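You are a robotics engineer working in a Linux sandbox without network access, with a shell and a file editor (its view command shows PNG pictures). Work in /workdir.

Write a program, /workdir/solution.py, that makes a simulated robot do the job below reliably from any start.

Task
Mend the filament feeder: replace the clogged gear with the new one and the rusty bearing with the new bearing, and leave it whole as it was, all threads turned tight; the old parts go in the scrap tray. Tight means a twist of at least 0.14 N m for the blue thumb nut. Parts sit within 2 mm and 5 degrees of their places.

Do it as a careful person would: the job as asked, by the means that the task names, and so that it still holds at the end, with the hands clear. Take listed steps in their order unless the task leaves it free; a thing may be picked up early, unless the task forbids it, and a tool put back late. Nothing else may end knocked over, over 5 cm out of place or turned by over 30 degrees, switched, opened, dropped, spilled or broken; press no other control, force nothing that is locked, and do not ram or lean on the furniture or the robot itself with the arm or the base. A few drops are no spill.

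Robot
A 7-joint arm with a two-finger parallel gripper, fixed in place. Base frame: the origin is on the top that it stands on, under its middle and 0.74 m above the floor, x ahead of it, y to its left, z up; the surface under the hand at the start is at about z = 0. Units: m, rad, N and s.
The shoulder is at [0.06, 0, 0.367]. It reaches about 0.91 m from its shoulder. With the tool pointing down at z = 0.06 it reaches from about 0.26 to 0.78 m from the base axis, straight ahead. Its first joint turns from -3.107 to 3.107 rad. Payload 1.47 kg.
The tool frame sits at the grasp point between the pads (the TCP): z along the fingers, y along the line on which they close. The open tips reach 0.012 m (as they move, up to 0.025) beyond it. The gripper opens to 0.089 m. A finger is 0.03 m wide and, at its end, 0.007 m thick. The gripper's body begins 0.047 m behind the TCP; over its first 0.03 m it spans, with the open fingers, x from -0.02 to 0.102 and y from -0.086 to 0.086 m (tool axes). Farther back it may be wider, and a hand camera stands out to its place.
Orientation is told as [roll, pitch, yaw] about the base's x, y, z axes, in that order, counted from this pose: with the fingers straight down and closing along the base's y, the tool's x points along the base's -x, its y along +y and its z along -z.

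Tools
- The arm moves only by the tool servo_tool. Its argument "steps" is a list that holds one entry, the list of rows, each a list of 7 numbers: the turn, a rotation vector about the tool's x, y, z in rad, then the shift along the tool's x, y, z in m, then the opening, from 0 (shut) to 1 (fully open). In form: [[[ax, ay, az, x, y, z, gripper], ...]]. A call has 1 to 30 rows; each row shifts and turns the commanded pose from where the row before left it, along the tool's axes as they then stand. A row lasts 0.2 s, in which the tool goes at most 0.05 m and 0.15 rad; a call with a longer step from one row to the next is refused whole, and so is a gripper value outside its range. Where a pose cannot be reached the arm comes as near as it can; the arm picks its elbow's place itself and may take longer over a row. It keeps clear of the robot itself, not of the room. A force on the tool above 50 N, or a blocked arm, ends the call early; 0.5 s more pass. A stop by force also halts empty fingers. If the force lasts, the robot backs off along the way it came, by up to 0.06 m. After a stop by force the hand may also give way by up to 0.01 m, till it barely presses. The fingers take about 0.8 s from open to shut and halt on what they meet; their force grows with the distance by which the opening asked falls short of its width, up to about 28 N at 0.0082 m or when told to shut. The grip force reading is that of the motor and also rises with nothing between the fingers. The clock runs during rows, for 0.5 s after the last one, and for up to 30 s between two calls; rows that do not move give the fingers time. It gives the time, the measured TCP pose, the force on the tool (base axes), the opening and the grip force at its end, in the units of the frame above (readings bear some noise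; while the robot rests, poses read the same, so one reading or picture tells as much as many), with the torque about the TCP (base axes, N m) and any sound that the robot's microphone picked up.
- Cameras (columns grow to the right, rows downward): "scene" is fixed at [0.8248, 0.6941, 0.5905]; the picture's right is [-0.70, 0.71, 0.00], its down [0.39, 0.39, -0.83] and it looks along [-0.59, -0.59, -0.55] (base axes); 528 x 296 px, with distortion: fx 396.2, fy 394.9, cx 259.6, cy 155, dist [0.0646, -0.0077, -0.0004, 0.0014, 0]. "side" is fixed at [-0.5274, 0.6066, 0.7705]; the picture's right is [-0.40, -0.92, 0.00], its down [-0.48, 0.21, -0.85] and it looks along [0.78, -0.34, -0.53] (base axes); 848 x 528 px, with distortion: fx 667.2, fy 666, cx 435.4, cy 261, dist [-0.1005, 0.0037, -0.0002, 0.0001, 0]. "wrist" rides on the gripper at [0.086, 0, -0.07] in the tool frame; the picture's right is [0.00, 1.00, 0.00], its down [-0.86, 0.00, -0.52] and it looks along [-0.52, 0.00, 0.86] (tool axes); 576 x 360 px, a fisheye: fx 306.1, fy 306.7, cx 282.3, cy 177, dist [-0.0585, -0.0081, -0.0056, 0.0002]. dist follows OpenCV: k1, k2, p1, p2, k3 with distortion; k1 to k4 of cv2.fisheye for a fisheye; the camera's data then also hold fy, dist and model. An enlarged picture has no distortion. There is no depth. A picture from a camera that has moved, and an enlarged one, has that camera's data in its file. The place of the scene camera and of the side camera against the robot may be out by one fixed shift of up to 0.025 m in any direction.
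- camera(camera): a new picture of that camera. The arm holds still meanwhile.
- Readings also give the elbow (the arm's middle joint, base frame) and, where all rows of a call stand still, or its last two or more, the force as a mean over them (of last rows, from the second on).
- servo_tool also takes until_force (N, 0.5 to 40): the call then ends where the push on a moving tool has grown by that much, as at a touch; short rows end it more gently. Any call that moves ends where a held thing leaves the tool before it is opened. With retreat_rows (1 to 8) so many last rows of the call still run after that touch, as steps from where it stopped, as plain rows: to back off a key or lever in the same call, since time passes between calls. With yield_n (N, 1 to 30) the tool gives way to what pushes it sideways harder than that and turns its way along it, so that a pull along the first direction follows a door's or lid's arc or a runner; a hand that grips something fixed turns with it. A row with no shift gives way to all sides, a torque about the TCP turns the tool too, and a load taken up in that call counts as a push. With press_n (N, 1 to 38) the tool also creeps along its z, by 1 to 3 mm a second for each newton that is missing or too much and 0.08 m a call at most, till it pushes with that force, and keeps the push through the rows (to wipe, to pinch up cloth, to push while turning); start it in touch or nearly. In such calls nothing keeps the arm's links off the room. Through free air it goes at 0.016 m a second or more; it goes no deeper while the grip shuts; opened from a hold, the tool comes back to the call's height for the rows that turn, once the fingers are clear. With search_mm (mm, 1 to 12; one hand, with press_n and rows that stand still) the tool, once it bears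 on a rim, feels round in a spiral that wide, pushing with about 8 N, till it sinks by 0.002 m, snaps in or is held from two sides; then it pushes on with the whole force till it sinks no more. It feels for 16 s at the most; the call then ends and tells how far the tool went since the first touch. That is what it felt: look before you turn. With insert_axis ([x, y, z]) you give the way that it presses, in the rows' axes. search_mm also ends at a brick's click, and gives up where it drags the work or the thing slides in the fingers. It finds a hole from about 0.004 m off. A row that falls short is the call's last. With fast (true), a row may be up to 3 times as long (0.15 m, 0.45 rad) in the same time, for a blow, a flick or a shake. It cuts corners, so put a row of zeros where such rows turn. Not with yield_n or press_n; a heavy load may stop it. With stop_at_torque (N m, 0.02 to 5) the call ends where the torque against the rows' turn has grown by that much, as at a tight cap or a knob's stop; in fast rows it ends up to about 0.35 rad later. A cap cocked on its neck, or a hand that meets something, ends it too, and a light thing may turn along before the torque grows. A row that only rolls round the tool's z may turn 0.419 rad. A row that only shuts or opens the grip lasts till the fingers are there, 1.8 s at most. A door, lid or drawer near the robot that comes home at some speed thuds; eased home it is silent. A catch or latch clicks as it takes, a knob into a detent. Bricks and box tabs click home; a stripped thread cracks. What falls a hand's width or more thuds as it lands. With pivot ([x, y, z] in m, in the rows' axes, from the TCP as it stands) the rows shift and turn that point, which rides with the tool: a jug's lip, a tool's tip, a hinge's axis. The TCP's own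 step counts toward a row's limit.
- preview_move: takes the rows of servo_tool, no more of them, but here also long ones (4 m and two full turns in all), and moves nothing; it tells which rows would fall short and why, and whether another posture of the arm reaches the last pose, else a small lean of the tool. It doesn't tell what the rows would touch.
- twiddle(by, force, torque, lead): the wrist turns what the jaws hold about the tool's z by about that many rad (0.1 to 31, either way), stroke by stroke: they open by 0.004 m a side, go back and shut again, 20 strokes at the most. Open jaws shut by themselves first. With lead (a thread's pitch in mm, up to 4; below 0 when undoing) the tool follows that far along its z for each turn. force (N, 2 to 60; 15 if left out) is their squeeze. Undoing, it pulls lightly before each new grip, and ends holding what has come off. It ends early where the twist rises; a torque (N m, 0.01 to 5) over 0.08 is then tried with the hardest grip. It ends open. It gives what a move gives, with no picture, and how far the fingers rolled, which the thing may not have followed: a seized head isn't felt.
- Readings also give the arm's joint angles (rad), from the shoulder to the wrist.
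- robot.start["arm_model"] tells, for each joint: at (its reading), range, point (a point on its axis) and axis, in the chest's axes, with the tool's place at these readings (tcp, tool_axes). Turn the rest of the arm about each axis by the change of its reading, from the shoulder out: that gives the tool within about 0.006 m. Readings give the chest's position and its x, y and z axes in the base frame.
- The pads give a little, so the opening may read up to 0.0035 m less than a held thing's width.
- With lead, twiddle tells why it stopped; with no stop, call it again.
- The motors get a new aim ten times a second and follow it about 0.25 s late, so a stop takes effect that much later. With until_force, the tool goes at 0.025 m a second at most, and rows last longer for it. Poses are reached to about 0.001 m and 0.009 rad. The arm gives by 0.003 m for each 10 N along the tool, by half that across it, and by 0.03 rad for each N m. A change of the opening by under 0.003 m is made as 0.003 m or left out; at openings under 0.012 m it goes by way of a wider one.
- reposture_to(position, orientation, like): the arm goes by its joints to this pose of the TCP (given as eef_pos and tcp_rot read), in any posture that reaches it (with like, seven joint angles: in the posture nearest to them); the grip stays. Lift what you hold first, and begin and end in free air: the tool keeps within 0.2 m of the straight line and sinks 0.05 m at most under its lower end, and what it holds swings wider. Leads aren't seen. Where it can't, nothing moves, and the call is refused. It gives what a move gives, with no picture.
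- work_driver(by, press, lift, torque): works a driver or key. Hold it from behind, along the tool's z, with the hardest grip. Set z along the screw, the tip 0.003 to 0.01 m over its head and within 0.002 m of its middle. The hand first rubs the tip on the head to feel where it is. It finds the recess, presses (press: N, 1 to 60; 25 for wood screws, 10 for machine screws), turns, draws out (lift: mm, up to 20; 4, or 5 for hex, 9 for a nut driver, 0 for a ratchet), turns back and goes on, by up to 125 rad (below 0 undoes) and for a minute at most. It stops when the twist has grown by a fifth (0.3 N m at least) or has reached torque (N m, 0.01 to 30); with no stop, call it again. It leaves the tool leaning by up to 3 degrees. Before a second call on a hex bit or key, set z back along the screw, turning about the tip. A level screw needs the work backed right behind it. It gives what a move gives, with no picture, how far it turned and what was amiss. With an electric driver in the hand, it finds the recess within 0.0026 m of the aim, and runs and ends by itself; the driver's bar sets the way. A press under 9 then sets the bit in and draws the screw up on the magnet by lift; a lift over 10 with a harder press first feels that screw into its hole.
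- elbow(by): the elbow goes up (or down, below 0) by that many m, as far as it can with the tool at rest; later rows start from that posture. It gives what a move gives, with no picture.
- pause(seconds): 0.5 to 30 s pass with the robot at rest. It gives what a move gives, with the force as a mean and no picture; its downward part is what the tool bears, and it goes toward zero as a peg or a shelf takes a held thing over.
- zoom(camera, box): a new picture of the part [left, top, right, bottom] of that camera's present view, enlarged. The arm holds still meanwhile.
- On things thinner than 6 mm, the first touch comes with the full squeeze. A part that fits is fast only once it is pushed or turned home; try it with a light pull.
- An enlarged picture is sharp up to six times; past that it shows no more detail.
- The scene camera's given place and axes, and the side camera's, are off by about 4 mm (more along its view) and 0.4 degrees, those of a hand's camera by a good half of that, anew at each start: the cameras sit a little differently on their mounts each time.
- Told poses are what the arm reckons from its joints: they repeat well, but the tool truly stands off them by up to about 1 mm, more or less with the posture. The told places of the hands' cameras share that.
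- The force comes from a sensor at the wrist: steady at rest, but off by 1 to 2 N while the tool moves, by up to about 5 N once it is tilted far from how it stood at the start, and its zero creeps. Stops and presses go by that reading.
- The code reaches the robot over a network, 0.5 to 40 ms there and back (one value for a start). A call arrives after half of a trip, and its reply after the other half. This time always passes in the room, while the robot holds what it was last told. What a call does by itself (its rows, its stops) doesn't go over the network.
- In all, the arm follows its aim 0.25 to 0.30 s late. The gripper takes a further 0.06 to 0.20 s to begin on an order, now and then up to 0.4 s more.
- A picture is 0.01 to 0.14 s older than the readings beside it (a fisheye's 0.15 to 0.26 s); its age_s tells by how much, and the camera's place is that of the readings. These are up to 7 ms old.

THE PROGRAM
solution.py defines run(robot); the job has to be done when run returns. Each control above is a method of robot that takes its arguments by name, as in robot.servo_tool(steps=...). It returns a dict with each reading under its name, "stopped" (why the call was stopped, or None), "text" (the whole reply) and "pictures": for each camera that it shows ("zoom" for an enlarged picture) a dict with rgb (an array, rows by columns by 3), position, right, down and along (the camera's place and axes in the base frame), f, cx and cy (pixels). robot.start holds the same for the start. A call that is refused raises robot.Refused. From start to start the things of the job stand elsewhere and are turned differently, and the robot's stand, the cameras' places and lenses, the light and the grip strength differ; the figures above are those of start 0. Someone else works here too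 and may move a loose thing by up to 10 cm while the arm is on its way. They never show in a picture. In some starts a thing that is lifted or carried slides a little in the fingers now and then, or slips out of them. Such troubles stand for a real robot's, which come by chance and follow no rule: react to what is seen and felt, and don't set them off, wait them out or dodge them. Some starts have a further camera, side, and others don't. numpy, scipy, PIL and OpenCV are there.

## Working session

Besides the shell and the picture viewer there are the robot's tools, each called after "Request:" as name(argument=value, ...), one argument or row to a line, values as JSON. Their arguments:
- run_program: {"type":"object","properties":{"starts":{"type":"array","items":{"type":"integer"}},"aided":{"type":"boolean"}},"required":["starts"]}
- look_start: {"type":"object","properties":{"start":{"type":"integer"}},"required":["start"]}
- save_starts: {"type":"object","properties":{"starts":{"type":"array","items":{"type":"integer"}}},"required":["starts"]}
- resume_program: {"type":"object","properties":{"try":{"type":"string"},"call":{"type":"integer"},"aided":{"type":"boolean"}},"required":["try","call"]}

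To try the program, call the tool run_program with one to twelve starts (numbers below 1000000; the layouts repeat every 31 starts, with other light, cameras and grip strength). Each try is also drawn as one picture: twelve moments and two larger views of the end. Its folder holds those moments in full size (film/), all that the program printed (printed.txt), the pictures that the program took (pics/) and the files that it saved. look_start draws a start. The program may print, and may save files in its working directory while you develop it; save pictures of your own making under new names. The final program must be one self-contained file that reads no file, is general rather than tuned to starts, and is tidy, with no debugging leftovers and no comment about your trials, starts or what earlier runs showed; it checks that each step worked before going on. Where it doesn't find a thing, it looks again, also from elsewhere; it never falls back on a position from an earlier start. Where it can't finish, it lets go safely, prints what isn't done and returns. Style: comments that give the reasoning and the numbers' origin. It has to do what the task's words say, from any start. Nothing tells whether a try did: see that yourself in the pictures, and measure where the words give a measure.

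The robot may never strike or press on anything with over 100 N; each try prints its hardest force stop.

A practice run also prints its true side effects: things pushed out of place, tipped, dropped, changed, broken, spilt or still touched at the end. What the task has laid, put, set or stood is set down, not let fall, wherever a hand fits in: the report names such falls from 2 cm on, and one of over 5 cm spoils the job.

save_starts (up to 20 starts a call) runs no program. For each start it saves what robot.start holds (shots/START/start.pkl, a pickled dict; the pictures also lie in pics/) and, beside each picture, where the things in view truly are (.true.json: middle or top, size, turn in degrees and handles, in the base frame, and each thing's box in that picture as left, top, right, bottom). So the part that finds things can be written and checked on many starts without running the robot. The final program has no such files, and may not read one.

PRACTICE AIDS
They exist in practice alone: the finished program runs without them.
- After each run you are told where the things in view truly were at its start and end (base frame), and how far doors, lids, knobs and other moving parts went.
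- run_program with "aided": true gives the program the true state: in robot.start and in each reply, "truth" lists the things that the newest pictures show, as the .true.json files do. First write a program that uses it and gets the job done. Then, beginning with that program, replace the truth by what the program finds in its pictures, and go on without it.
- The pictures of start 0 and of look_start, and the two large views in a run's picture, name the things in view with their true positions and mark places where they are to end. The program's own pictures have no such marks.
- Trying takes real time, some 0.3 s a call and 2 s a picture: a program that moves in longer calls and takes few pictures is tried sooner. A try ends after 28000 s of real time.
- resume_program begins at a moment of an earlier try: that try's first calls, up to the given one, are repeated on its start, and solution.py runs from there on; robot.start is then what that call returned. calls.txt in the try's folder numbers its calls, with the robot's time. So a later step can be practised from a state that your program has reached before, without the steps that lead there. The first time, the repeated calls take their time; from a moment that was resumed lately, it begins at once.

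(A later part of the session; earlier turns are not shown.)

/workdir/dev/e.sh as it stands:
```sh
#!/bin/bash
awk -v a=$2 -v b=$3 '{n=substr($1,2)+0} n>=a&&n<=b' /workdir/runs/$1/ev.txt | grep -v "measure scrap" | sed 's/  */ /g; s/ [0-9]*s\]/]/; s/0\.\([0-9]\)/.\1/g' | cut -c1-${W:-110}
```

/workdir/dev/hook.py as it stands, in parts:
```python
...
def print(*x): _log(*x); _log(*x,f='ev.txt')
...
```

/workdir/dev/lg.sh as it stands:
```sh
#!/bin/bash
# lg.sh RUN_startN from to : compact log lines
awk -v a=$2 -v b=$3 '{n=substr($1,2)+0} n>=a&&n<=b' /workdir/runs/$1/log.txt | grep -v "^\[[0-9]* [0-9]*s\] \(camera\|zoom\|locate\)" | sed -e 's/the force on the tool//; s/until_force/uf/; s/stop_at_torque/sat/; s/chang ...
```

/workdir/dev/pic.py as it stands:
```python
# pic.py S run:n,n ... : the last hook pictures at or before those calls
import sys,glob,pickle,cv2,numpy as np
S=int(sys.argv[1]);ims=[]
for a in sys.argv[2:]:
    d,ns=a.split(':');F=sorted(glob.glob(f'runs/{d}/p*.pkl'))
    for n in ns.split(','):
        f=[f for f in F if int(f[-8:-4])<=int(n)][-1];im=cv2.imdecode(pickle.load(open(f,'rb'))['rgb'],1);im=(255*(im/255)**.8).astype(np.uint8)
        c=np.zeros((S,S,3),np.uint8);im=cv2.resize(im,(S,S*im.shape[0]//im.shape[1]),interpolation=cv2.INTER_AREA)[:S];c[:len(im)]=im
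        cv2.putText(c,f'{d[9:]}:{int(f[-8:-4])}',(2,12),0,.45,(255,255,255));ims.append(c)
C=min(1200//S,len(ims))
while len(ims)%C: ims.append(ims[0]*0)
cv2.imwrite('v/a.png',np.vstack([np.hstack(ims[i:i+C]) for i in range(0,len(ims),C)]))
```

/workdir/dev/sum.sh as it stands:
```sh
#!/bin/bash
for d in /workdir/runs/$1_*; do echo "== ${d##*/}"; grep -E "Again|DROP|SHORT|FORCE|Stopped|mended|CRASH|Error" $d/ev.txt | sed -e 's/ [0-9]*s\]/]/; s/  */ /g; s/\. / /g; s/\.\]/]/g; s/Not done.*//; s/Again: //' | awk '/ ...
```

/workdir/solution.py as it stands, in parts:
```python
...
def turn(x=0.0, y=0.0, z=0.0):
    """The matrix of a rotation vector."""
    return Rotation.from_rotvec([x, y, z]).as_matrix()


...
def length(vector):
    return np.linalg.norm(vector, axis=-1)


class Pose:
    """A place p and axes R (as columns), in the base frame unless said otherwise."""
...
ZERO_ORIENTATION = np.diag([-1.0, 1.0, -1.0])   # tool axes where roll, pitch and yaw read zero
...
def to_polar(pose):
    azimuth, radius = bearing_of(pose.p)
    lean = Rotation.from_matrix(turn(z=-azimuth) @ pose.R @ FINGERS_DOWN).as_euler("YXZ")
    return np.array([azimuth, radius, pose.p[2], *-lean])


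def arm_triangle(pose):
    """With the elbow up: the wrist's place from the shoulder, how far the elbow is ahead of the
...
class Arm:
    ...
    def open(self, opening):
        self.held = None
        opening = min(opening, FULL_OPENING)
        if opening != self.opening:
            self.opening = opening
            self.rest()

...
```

Request:
run_program(
  starts=[21,25,26,29,13],
  aided=true,
)

```text
start 21: the program ran to its end; ended at 1740 s after 1108 calls; force stops 0; side effects: none; picture: runs/039_start21/film.png
truly, at the start (base frame, m): new gear middle [0.384, -0.322, 0.008], turned 20.0 degrees; new bearing middle [0.472, -0.325, 0.006], turned 54.0 degrees; feeder cover middle [0.392, -0.216, 0.072], turned 135.0 degrees; blue thumb nut middle [0.424, -0.247, 0.082], turned 135.0 degrees; blue thumb nut middle [0.361, -0.184, 0.082], turned 135.0 degrees; red hand knob middle [0.392, -0.216, 0.085], turned 135.0 degrees; feeder scrap top [0.209, -0.074, 0.004], turned 135.0 degrees; scrap tray middle [0.209, -0.074, 0.014], turned 135.0 degrees; spares block middle [0.562, -0.329, 0.006], turned 135.0 degrees; leaflet middle [0.235, -0.374, 0.133], turned 131.0 degrees
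truly, at the end (base frame, m): new gear middle [0.393, -0.216, 0.057], turned 28.0 degrees; new bearing middle [0.379, -0.201, 0.057], turned 101.0 degrees; feeder cover middle [0.393, -0.215, 0.072], turned 135.0 degrees; blue thumb nut middle [0.424, -0.247, 0.083], turned -106.0 degrees; blue thumb nut middle [0.361, -0.184, 0.082], turned 150.0 degrees; red hand knob middle [0.392, -0.216, 0.085], turned 121.0 degrees; clogged gear middle [0.194, -0.058, 0.012], turned 133.0 degrees; rusty bearing middle [0.221, -0.088, 0.01], turned 151.0 degrees; feeder scrap top [0.209, -0.074, 0.004], turned 135.0 degrees; scrap tray middle [0.209, -0.074, 0.014], turned 135.0 degrees; leaflet middle [0.234, -0.375, 0.133], turned 131.0 degrees; pleated filter middle [0.078, 0.134, 0.025], turned 137.0 degrees; spares block middle [0.562, -0.329, 0.006], turned 135.0 degrees; filter grille middle [0.124, 0.209, 0.025], turned 138.0 degrees; carbon cartridge middle [0.081, 0.258, 0.025], turned 140.0 degrees

start 25: the program ran to its end; ended at 2128 s after 1351 calls; force stops 0; side effects: none; picture: runs/039_start25/film.png
truly, at the start (base frame, m): new gear middle [0.1, -0.344, 0.008], turned 97.0 degrees; new bearing middle [0.289, -0.333, 0.006], turned 124.0 degrees; feeder cover middle [0.18, -0.286, 0.072], turned 135.0 degrees; blue thumb nut middle [0.212, -0.318, 0.082], turned 135.0 degrees; blue thumb nut middle [0.149, -0.255, 0.082], turned 135.0 degrees; red hand knob middle [0.18, -0.286, 0.085], turned 135.0 degrees; rusty bearing middle [0.166, -0.272, 0.057], turned 135.0 degrees; feeder scrap top [0.074, -0.207, 0.004], turned 83.0 degrees; leaflet middle [-0.059, -0.457, 0.133], turned 139.0 degrees; spares block middle [0.35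, -0.399, 0.006], turned 135.0 degrees; scrap tray middle [0.074, -0.207, 0.014], turned 83.0 degrees
truly, at the end (base frame, m): new gear middle [0.181, -0.287, 0.057], turned 167.0 degrees; new bearing middle [0.167, -0.272, 0.057], turned -113.0 degrees; feeder cover middle [0.181, -0.287, 0.072], turned 135.0 degrees; blue thumb nut middle [0.117, -0.348, 0.011], turned 120.0 degrees; blue thumb nut middle [0.212, -0.318, 0.083], turned 163.0 degrees; red hand knob middle [0.252, -0.227, 0.007], turned 98.0 degrees; clogged gear middle [0.093, -0.233, 0.012], turned 21.0 degrees; rusty bearing middle [0.064, -0.245, 0.01], turned 90.0 degrees; feeder scrap top [0.074, -0.207, 0.004], turned 83.0 degrees; scrap tray middle [0.074, -0.207, 0.014], turned 83.0 degrees; leaflet middle [-0.062, -0.46, 0.133], turned 138.0 degrees; spares block middle [0.35, -0.399, 0.006], turned 135.0 degrees

start 26: the program ran to its end; ended at 2006 s after 1312 calls; force stops 0; side effects: none; picture: runs/039_start26/film.png
truly, at the start (base frame, m): new gear middle [0.342, -0.362, 0.008], turned 167.0 degrees; new bearing middle [0.135, -0.366, 0.006], turned -55.0 degrees; feeder cover middle [0.225, -0.43, 0.072], turned 90.0 degrees; blue thumb nut middle [0.225, -0.475, 0.082], turned 90.0 degrees; blue thumb nut middle [0.225, -0.385, 0.082], turned 90.0 degrees; red hand knob middle [0.225, -0.43, 0.085], turned 90.0 degrees; feeder scrap top [0.195, -0.2, 0.004], turned 90.0 degrees; scrap tray middle [0.195, -0.2, 0.014], turned 90.0 degrees; leaflet middle [-0.053, -0.476, 0.133], turned 80.0 degrees; spares block middle [0.265, -0.63, 0.006], turned 90.0 degrees
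truly, at the end (base frame, m): new gear middle [0.225, -0.43, 0.057], turned 159.0 degrees; new bearing middle [0.225, -0.41, 0.057], turned -68.0 degrees; feeder cover middle [0.225, -0.431, 0.072], turned 90.0 degrees; blue thumb nut middle [0.135, -0.399, 0.011], turned -90.0 degrees; blue thumb nut middle [0.225, -0.475, 0.083], turned 107.0 degrees; red hand knob middle [0.314, -0.455, 0.007], turned 109.0 degrees; clogged gear middle [0.224, -0.222, 0.012], turned -172.0 degrees; rusty bearing middle [0.194, -0.222, 0.01], turned 120.0 degrees; feeder scrap top [0.195, -0.2, 0.004], turned 90.0 degrees; leaflet middle [-0.053, -0.476, 0.133], turned 80.0 degrees; scrap tray middle [0.195, -0.2, 0.014], turned 90.0 degrees; spares block middle [0.265, -0.63, 0.006], turned 90.0 degrees

start 29: the program ran to its end; ended at 1660 s after 1047 calls; force stops 0; side effects: none; picture: runs/039_start29/film.png
truly, at the start (base frame, m): new gear middle [0.545, 0.225, 0.008], turned -21.0 degrees; new bearing middle [0.653, 0.191, 0.006], turned 168.0 degrees; feeder cover middle [0.43, 0.225, 0.072], turned 180.0 degrees; blue thumb nut middle [0.475, 0.225, 0.082], turned 180.0 degrees; blue thumb nut middle [0.385, 0.225, 0.082], turned 180.0 degrees; red hand knob middle [0.43, 0.225, 0.085], turned 180.0 degrees; clogged gear middle [0.43, 0.225, 0.057], turned 180.0 degrees; rusty bearing middle [0.41, 0.225, 0.057], turned 180.0 degrees; feeder scrap top [0.2, 0.195, 0.004], turned 180.0 degrees; leaflet middle [0.522, 0.03, 0.133], turned 176.0 degrees
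truly, at the end (base frame, m): new gear middle [0.43, 0.225, 0.057], turned -79.0 degrees; new bearing middle [0.41, 0.225, 0.057], turned 124.0 degrees; feeder cover middle [0.431, 0.225, 0.072], turned -180.0 degrees; blue thumb nut middle [0.5, 0.304, 0.007], turned -159.0 degrees; blue thumb nut middle [0.325, 0.214, 0.011], turned 45.0 degrees; red hand knob middle [0.43, 0.314, 0.007], turned -145.0 degrees; clogged gear middle [0.184, 0.209, 0.012], turned -165.0 degrees; rusty bearing middle [0.222, 0.201, 0.01], turned -135.0 degrees; feeder scrap top [0.2, 0.195, 0.004], turned 180.0 degrees; scrap tray middle [0.2, 0.195, 0.014], turned 180.0 degrees; leaflet middle [0.522, 0.03, 0.133], turned 176.0 degrees; spares block middle [0.63, 0.265, 0.006], turned 180.0 degrees; pleated filter middle [-0.04, 0.25, 0.025], turned -178.0 degrees; filter grille middle [-0.06, 0.335, 0.025], turned -177.0 degrees

start 13: the program ran to its end; ended at 1696 s after 1087 calls; force stops 0; side effects: none; picture: runs/039_start13/film.png
truly, at the start (base frame, m): new gear middle [0.526, 0.319, 0.008], turned 180.0 degrees; new bearing middle [0.452, 0.433, 0.006], turned 175.0 degrees; feeder cover middle [0.43, 0.275, 0.072], turned -180.0 degrees; blue thumb nut middle [0.475, 0.275, 0.082], turned -180.0 degrees; blue thumb nut middle [0.385, 0.275, 0.082], turned -180.0 degrees; red hand knob middle [0.43, 0.275, 0.085], turned -180.0 degrees; feeder scrap top [0.2, 0.245, 0.004], turned -180.0 degrees; leaflet middle [0.483, 0.004, 0.133], turned -165.0 degrees; scrap tray middle [0.2, 0.245, 0.014], turned -180.0 degrees; spares block middle [0.63, 0.315, 0.006], turned -180.0 degrees
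truly, at the end (base frame, m): new gear middle [0.43, 0.275, 0.057], turned 78.0 degrees; new bearing middle [0.41, 0.275, 0.057], turned -52.0 degrees; feeder cover middle [0.431, 0.275, 0.071], turned 179.0 degrees; blue thumb nut middle [0.385, 0.275, 0.082], turned -161.0 degrees; blue thumb nut middle [0.475, 0.275, 0.083], turned -38.0 degrees; red hand knob middle [0.43, 0.275, 0.085], turned 105.0 degrees; clogged gear middle [0.178, 0.245, 0.012], turned -105.0 degrees; rusty bearing middle [0.222, 0.244, 0.01], turned -120.0 degrees; feeder scrap top [0.2, 0.245, 0.004], turned 180.0 degrees; scrap tray middle [0.2, 0.245, 0.014], turned 180.0 degrees; pleated filter middle [-0.04, 0.3, 0.025], turned -178.0 degrees; filter grille middle [-0.06, 0.385, 0.025], turned -177.0 degrees; filter fan middle [-0.12, 0.27, 0.025], turned 178.0 degrees; carbon cartridge middle [-0.125, 0.39, 0.025], turned -175.0 degrees; filter grille middle [-0.155, 0.175, 0.025], turned -176.0 degrees; leaflet middle [0.483, 0.004, 0.133], turned -165.0 degrees
```

```bash
cd /workdir; dev/sum.sh 039 | tr '\n' ';' | sed 's/needs a straighter grip./NSG/g; s/DROP: //g; s/the //g; s/==/\n==/g'; echo; n=$(grep "upset thumb" runs/039_start29/ev.txt | sed 's/^\[\([0-9]*\).*/\1/'); dev/e.sh 039_start29 $((n-90)) 2000 | grep -v Again | sed 's/thumb nut //'
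```

```text
== 039_start13;[368] upset new gear;[394] new gear NSG;[473] upset new bearing;[614] upset thumb nut;[640] thumb nut NSG;[929] upset hand knob;[948] hand knob NSG;   x3;[1087] The feeder is mended and old parts are in scrap tray.;
== 039_start21;[351] upset new gear;[374] new gear NSG;[454] upset new bearing;[480] new bearing NSG;[610] upset thumb nut;[631] thumb nut NSG;[636] FORCE move<lower<set_down stopped in row 22: arm was blocked (forearm on something outside); ;[636] hand has met something.;[644] FORCE move<lower<set_down stopped in row 23: arm was blocked (forearm on something outside); ;[644] hand has met something.;[683] thumb nut NSG;[959] upset hand knob;[983] hand knob NSG;   x2;[1107] The feeder is mended and old parts are in scrap tray.;
== 039_start25;[391] upset new gear;[421] new gear NSG;[495] upset new bearing;[521] new bearing NSG;[662] upset thumb nut;[686] thumb nut NSG;   x2;[746] something is in way of hand.;[771] thumb nut NSG;[800] something is in way of hand.;[923] thumb nut NSG;   x12;[1351] Stopped, as it failed 12 times ;
== 039_start26;[344] upset new gear;[371] new gear NSG;[452] upset new bearing;[483] new bearing NSG;[626] upset thumb nut;[651] thumb nut NSG;[689] thumb nut left fingers.;[843] thumb nut NSG;   x12;[1312] Stopped, as it failed 12 times ;
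== 039_start29;[331] upset new gear;[357] new gear NSG;[441] upset new bearing;[470] new bearing NSG;[624] upset thumb nut;[644] thumb nut NSG;   x12;[1047] Stopped, as it failed 12 times ;
[538] measure cover [.255 .339 .004] tilt 0/0 err [ .2 -.7 -.5]
[538] choose cover [ .39 .03 -0. -0. 0. ] 36 50 .0s
[560] gap cover .2
[568] measure [.36 .304 .006] tilt 0/0 err [ .1 -.9 -.5]
[568] choose [ .42 .03 .37 .49 -2.26] 22 36 .2s
[580] choose [.55 .03 .94 .19 .14] 22 32 .8s
[603] measure [.48 .389 .022] tilt 0/0 err [ .5 -.6 -.5]
[603] choose [ .59 .03 .25 -.56 2.02] 22 36 .1s
[615] choose [.54 .03 .9 .37 .28] 22 32 .7s
[624] DROP: upset thumb nut
[634] measure [.49 .364 .022] tilt 180/89 err [-19.2 -3.6 -14.5]
[634] choose [ .55 .03 -.49 -.39 .62] 22 36 .1s
[646] choose [.55 .03 .94 .17 .12] 22 32 .5s
[671] measure [.49 .379 .022] tilt 90/90 err [ .4 -1.2 -.4]
[671] choose [ .57 .03 .04 -.17 -1.36] 13 27 .3s
[683] choose [ .35 .03 -0. -0. .18] 13 23 .4s
[704] measure [.326 .224 .011] tilt 91/90 err [ .6 -1.4 -.2]
[704] choose [.34 .03 .26 .02 .18] 13 27 .3s
[716] choose [ .36 .04 -0. -0. .46] 13 23 .3s
[740] measure [.331 .239 .011] tilt 90/90 err [ .7 -1.2 -.2]
[740] choose [ .36 .03 0. -0. .47] 13 27 .3s
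[751] choose [ .34 .03 -0. -0. -.11] 13 23 .4s
[772] measure [.325 .214 .011] tilt 88/90 err [ .1 -1.3 -.2]
[772] choose [ .34 .03 0. .03 -.12] 13 27 .3s
[791] choose [ .34 .03 -0. -0. -.11] 13 23 .3s
[812] measure [.326 .214 .011] tilt 89/90 err [ .1 -1.3 -.4]
[812] choose [ .34 .03 0. .02 -.12] 13 27 .3s
[825] choose [ .34 .03 -0. -0. -.11] 13 23 .4s
[847] measure [.325 .214 .01 ] tilt 91/90 err [ .6 -1.3 -.1]
[847] choose [ .34 .03 -0. -.01 -.11] 13 27 .3s
[861] choose [ .34 .03 -0. -0. -.11] 13 23 .5s
[882] measure [.326 .214 .011] tilt 90/90 err [ .2 -1.2 -0. ]
[882] choose [ .34 .03 -0. -.01 -.12] 13 27 .3s
[893] choose [ .41 .03 -0. -0. -.25] 13 23 .6s
[918] measure [.345 .294 .011] tilt 90/90 err [ .7 -1.1 0. ]
[918] choose [ .41 .03 -0. -0. -.26] 13 27 .3s
[932] choose [ .36 .03 -0. -0. .46] 13 23 .4s
[953] measure [.331 .239 .011] tilt 89/90 err [ .3 -1.1 -.3]
[953] choose [ .36 .03 -.01 .01 .47] 13 27 .3s
[965] choose [ .34 .03 -0. -0. -.11] 13 23 .4s
[986] measure [.326 .215 .011] tilt 89/90 err [ .9 -1.3 -.4]
[986] choose [ .34 .03 0. .02 -.12] 13 27 .3s
[1001] choose [ .34 .03 -0. -0. -.11] 13 23 .4s
[1022] measure [.326 .214 .01 ] tilt 91/90 err [ .2 -1.2 -.1]
[1022] choose [ .34 .03 -0. -.01 -.12] 13 27 .3s
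[1037] choose [ .34 .03 -0. -0. -.11] 13 23 .5s
[1047] Stopped, as it failed 12 times. Not done: fit the thumb nut; fit the thumb nut; fit the hand knob; see 
```

```bash
cd /workdir; W=200 dev/lg.sh 039_start21 632 637; dev/e.sh 039_start21 637 690; dev/e.sh 039_start25 686 930 | sed 's/thumb nut //'; W=150 dev/lg.sh 039_start25 746 746; dev/e.sh 039_start26 651 700 | sed 's/thumb nut //'; W=150 dev/lg.sh 039_start26 687 689; python dev/pic.py 400 039_start21:635 039_start25:745; cp v/a.png v/b.png; python -c "
import cv2,numpy as np,glob
a=cv2.imread('v/b.png')[:400]; f=sorted(glob.glob('runs/039_start21/film/*')); print(f[:14]); b=cv2.imread(f[0]); b=cv2.resize(b,(b.shape[1]*400//b.shape[0],400)); cv2.imwrite('v/a.png',np.hstack([a,b]))"
```

```text
[632] rest<put_on_table 1  p=[.3829,-.0882,.1442] r=[.001,-.523,-1.224] F=[.5,.3,.0] o=.022 Mz=-.01 e=28,12  
[633] choose thumb nut [ .47  .03  .95 -.03 -.02] 22 32 .6s
[634] travel<put_on_table 21  p=[.5048,-.1396,.1452] r=[.0,.948,2.876] F=[.5,.6,-.3] o=.022 Mz=-.04 e=106,-107  
[636] FORCE move<lower<set_down stopped in row 22: the arm was blocked (forearm on something outside); the 
[636] move<lower<set_down 27 {'uf': 5} p=[.5095,-.1473,.0877] r=[.036,.969,2.911] F=[.5,1.1,.0] o=.022 Mz=-.12 e=66,-282   row 22: the arm was blocked (forearm on something outside);
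[636] Again: the hand has met something.
[637] move<rise<withdraw 5  p=[.4856,-.1399,.1051] r=[.036,.969,2.911] F=[.7,.4,.1] o=.022 Mz=-.04 e=40,-283  
[640] choose thumb nut [ .47 .03 .95 -.01 -.01] 22 32 .9s
[644] FORCE move<lower<set_down stopped in row 23: the arm was blocked (forearm on something outside); the 
[644] Again: the hand has met something.
[648] choose thumb nut [ .48 .03 .95 -.04 -.03] 22 32 .8s
[673] measure thumb nut [ .538 -.151 .011] tilt 90/90 err [ .2 .2 -0. ]
[673] choose thumb nut [ .51 .03 -.61 .02 -.02] 22 36 .2s
[683] Again: the thumb nut needs a straighter grip.
[685] choose thumb nut [ .48 .03 .95 -.04 -.03] 22 32 .7s
[686] Again: the needs a straighter grip.
[688] choose [ .54 .03 -.44 .87 2.12] 22 32 3.0s
[710] measure [ .216 -.506 .023] tilt 90/90 err [1. .1 .9]
[710] choose [ .53 .03 0. -0. .31] 13 27 .3s
[720] Again: the needs a straighter grip.
[722] choose [ .35 .03 -0. -0. -.36] 13 23 .1s
[743] measure [ .116 -.346 .012] tilt 89/90 err [ .3 -.3 .7]
[743] choose [ .36 .03 -.26 -.55 1.11] 22 36 .3s
[746] Again: something is in the way of the hand.
[761] measure [ .116 -.346 .012] tilt 90/90 err [ .4 -.3 1. ]
[761] choose [ .35 .03 -.08 .03 -.36] 13 27 .4s
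[771] Again: the needs a straighter grip.
[773] choose [ .36 .03 -0. -0. -.35] 13 23 .1s
[797] measure [ .121 -.351 .012] tilt 90/90 err [ 1. -.4 1.1]
[797] choose [ .36 .03 -.26 -.56 1.1 ] 22 36 .3s
[800] Again: something is in the way of the hand.
[814] measure [ .212 -.397 .016] tilt 0/0 err [ .4 .6 -.5]
[814] choose [ .42 .03 -0. -0. .02] 22 36 .1s
[885] tighten True
[891] gap .3
[899] measure [ .211 -.396 .007] NONE
[913] measure [ .119 -.35 .007] tilt 90/90 err [ 1. -.4 1. ]
[913] choose [ .36 .03 -.08 .02 -.35] 13 27 .4s
[923] Again: the needs a straighter grip.
[925] choose [ .35 .03 -0. -0. -.36] 13 23 .1s
[746] move<lower<pick_up 22 {'uf': 5} p=[.0873,-.3635,.106] r=[.002,-.599,.52] F=[-.2,.7,.0] o=.0356 Mz=-.07 e=165,11   row 12:  touch
[746] Again: something is in the way of the hand.
[651] Again: the needs a straighter grip.
[653] choose [.57 .03 .89 .38 .29] 22 32 .7s
[679] measure [ .319 -.531 .023] tilt 90/90 err [-.6 -.4 .3]
[679] choose [ .6 .03 -.38 0. .48] 22 36 .0s
[689] THUD move<rise<take
[689] Again: the left the fingers.
[697] measure [ .324 -.541 .007] NONE
[687] rest<shut_on<pick_up 1  p=[.3234,-.5394,.0343] r=[.183,-.333,1.517] F=[.1,.3,-.4] o=.022 Mz=.02 e=293,12  
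[688] move<rise 5  p=[.3284,-.5493,.062] r=[.185,-.333,1.517] F=[.0,.4,-.7] o=.022 Mz=.02 e=294,9  
[689] THUD move<rise
[689] move<rise 9  p=[.3284,-.5493,.1444] r=[.185,-.333,1.517] F=[.1,.2,-.2] o=.0 Mz=.01 e=284,10 thud  row 9: the held thing left the tool; the comma
[689] Again: the thumb nut left the fingers.
['runs/039_start21/film/00_0s.png', 'runs/039_start21/film/01_46s.png', 'runs/039_start21/film/02_97s.png', 'runs/039_start21/film/03_156s.png', 'runs/039_start21/film/04_248s.png', 'runs/039_start21/film/05_390s.png', 'runs/039_start21/film/06_634s.png', 'runs/039_start21/film/07_785s.png', 'runs/039_start21/film/08_971s.png', 'runs/039_start21/film/09_1199s.png', 'runs/039_start21/film/10_1478s.png', 'runs/039_start21/film/11_1740s.png']
```

View /workdir/v/a.png

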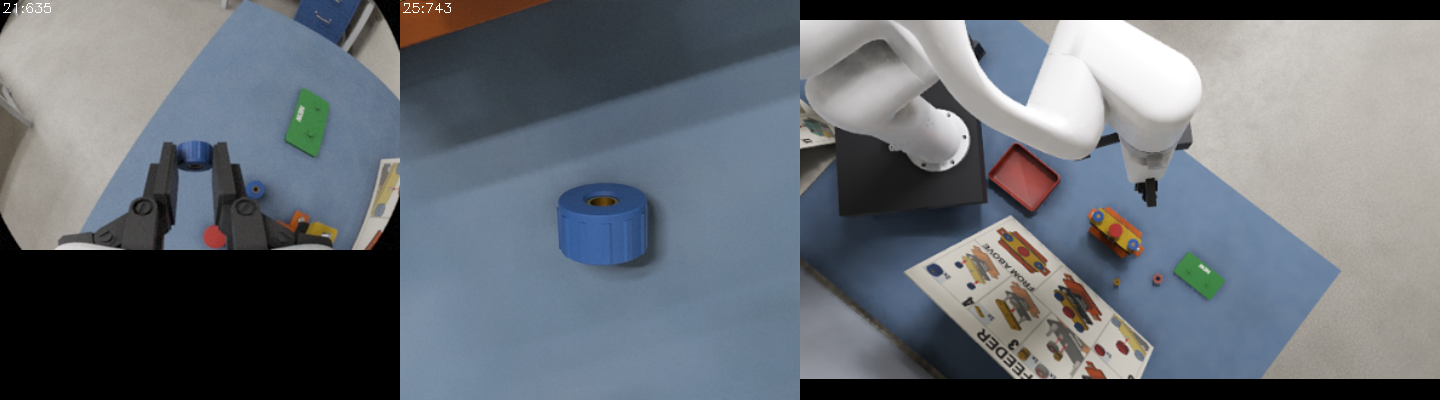

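```bash
cd /workdir; cat > /tmp/t.py <<'EOF'
import re,glob
exec(open('solution.py').read().split('# ======================= dev hook')[0])
np.set_printoptions(suppress=True,precision=2)
rows=[]
for d in sorted(glob.glob('runs/03[789]_*')):
    last=None
    for l in open(d+'/log.txt'):
        m=re.search(r'(open<set_down|shut_on<pick_up).* p=\[(.*?)\] r=\[(.*?)\].* e=(-?\d+),(-?\d+)',l)
        if m:
            P=Pose(eval(m[2]),Rotation.from_euler('xyz',eval(m[3])).as_matrix()@ZERO_ORIENTATION)
            if P.tilt>.3:
                w,ahead,_=arm_triangle(P);rows.append([*to_polar(P)[[1,3,4,5]],length(w[:2]),(turn(z=-to_polar(P)[0])@w)[1],int(m[4])/1000,int(m[5])/1000])
R=np.array(rows);print('r pitch bank roll wristR wristY eX eY')
A=R[R[:,1]>.6];print(A[np.argsort(A[:,0])][::2]);A=R[R[:,1]<=.6];print(A[abs(A[:,7]-A[:,5]*A[:,6]/A[:,4])>.06])
EOF
python /tmp/t.py; python - <<'EOF'
import json,glob
for f in glob.glob('/workdir/shots/21/pics/*true.json')[:2]:
    for t in json.load(open(f)):
        if t['name']=='leaflet': print(t)
EOF
```

```text
r pitch bank roll wristR wristY eX eY
[[ 0.47  0.95 -0.03 -0.02  0.22 -0.    0.28  0.  ]
 [ 0.48  0.95 -0.04 -0.03  0.23 -0.01  0.28 -0.07]
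 [ 0.48  0.95 -0.01 -0.01  0.23 -0.    0.28 -0.01]
 [ 0.48  0.95  0.11  0.08  0.24  0.02  0.28  0.03]
 [ 0.49  0.95  0.12  0.09  0.24  0.02  0.28 -0.04]
 [ 0.49  0.94 -0.01 -0.    0.24 -0.    0.28 -0.  ]
 [ 0.54  0.93  0.22  0.15  0.31  0.03  0.24 -0.03]
 [ 0.55  0.94  0.17  0.12  0.31  0.02  0.28  0.06]
 [ 0.56  0.94  0.2   0.14  0.32  0.03  0.24  0.16]
 [ 0.57  0.93  0.24  0.18  0.33  0.04  0.26  0.12]
 [ 0.57  0.89  0.38  0.29  0.34  0.06  0.23  0.18]
 [ 0.57  0.94  0.19  0.14  0.33  0.03  0.27  0.11]
 [ 0.57  0.89  0.4   0.3   0.35  0.07  0.28  0.06]
 [ 0.57  0.9   0.38  0.29  0.35  0.06  0.23  0.18]
 [ 0.58  0.86  0.37  0.3   0.35  0.06  0.19  0.22]
 [ 0.58  0.93  0.29  0.42  0.34  0.04  0.23  0.18]
 [ 0.58  0.93  0.22  0.16  0.34  0.03  0.28  0.05]
 [ 0.58  0.94  0.15  0.11  0.34  0.02  0.27  0.07]]
[[ 0.33  0.16  0.33 -0.24  0.23  0.08  0.16 -0.03]
 [ 0.45 -0.59  0.14 -0.2   0.53  0.04  0.26  0.09]
 [ 0.48 -0.58  0.14 -0.2   0.55  0.04  0.26  0.09]
 [ 0.34  0.34  0.41 -2.29  0.22  0.09  0.17 -0.02]
 [ 0.53 -0.43  0.87  2.11  0.56  0.21  0.25  0.16]
 [ 0.52 -0.41  0.88  2.09  0.55  0.21  0.24  0.16]
 [ 0.52 -0.41  0.88  2.08  0.55  0.21  0.24  0.16]
 [ 0.54 -0.44  0.87  2.13  0.57  0.21  0.24  0.17]
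 [ 0.54 -0.44  0.88  2.12  0.57  0.21  0.25  0.15]
 [ 0.38 -0.6  -0.11  0.16  0.46 -0.03  0.24  0.05]
 [ 0.44 -0.59 -0.19  0.28  0.52 -0.06  0.26  0.04]]Traceback (most recent call last):
  File "<stdin>", line 4, in <module>
TypeError: string indices must be integers, not 'str'
```

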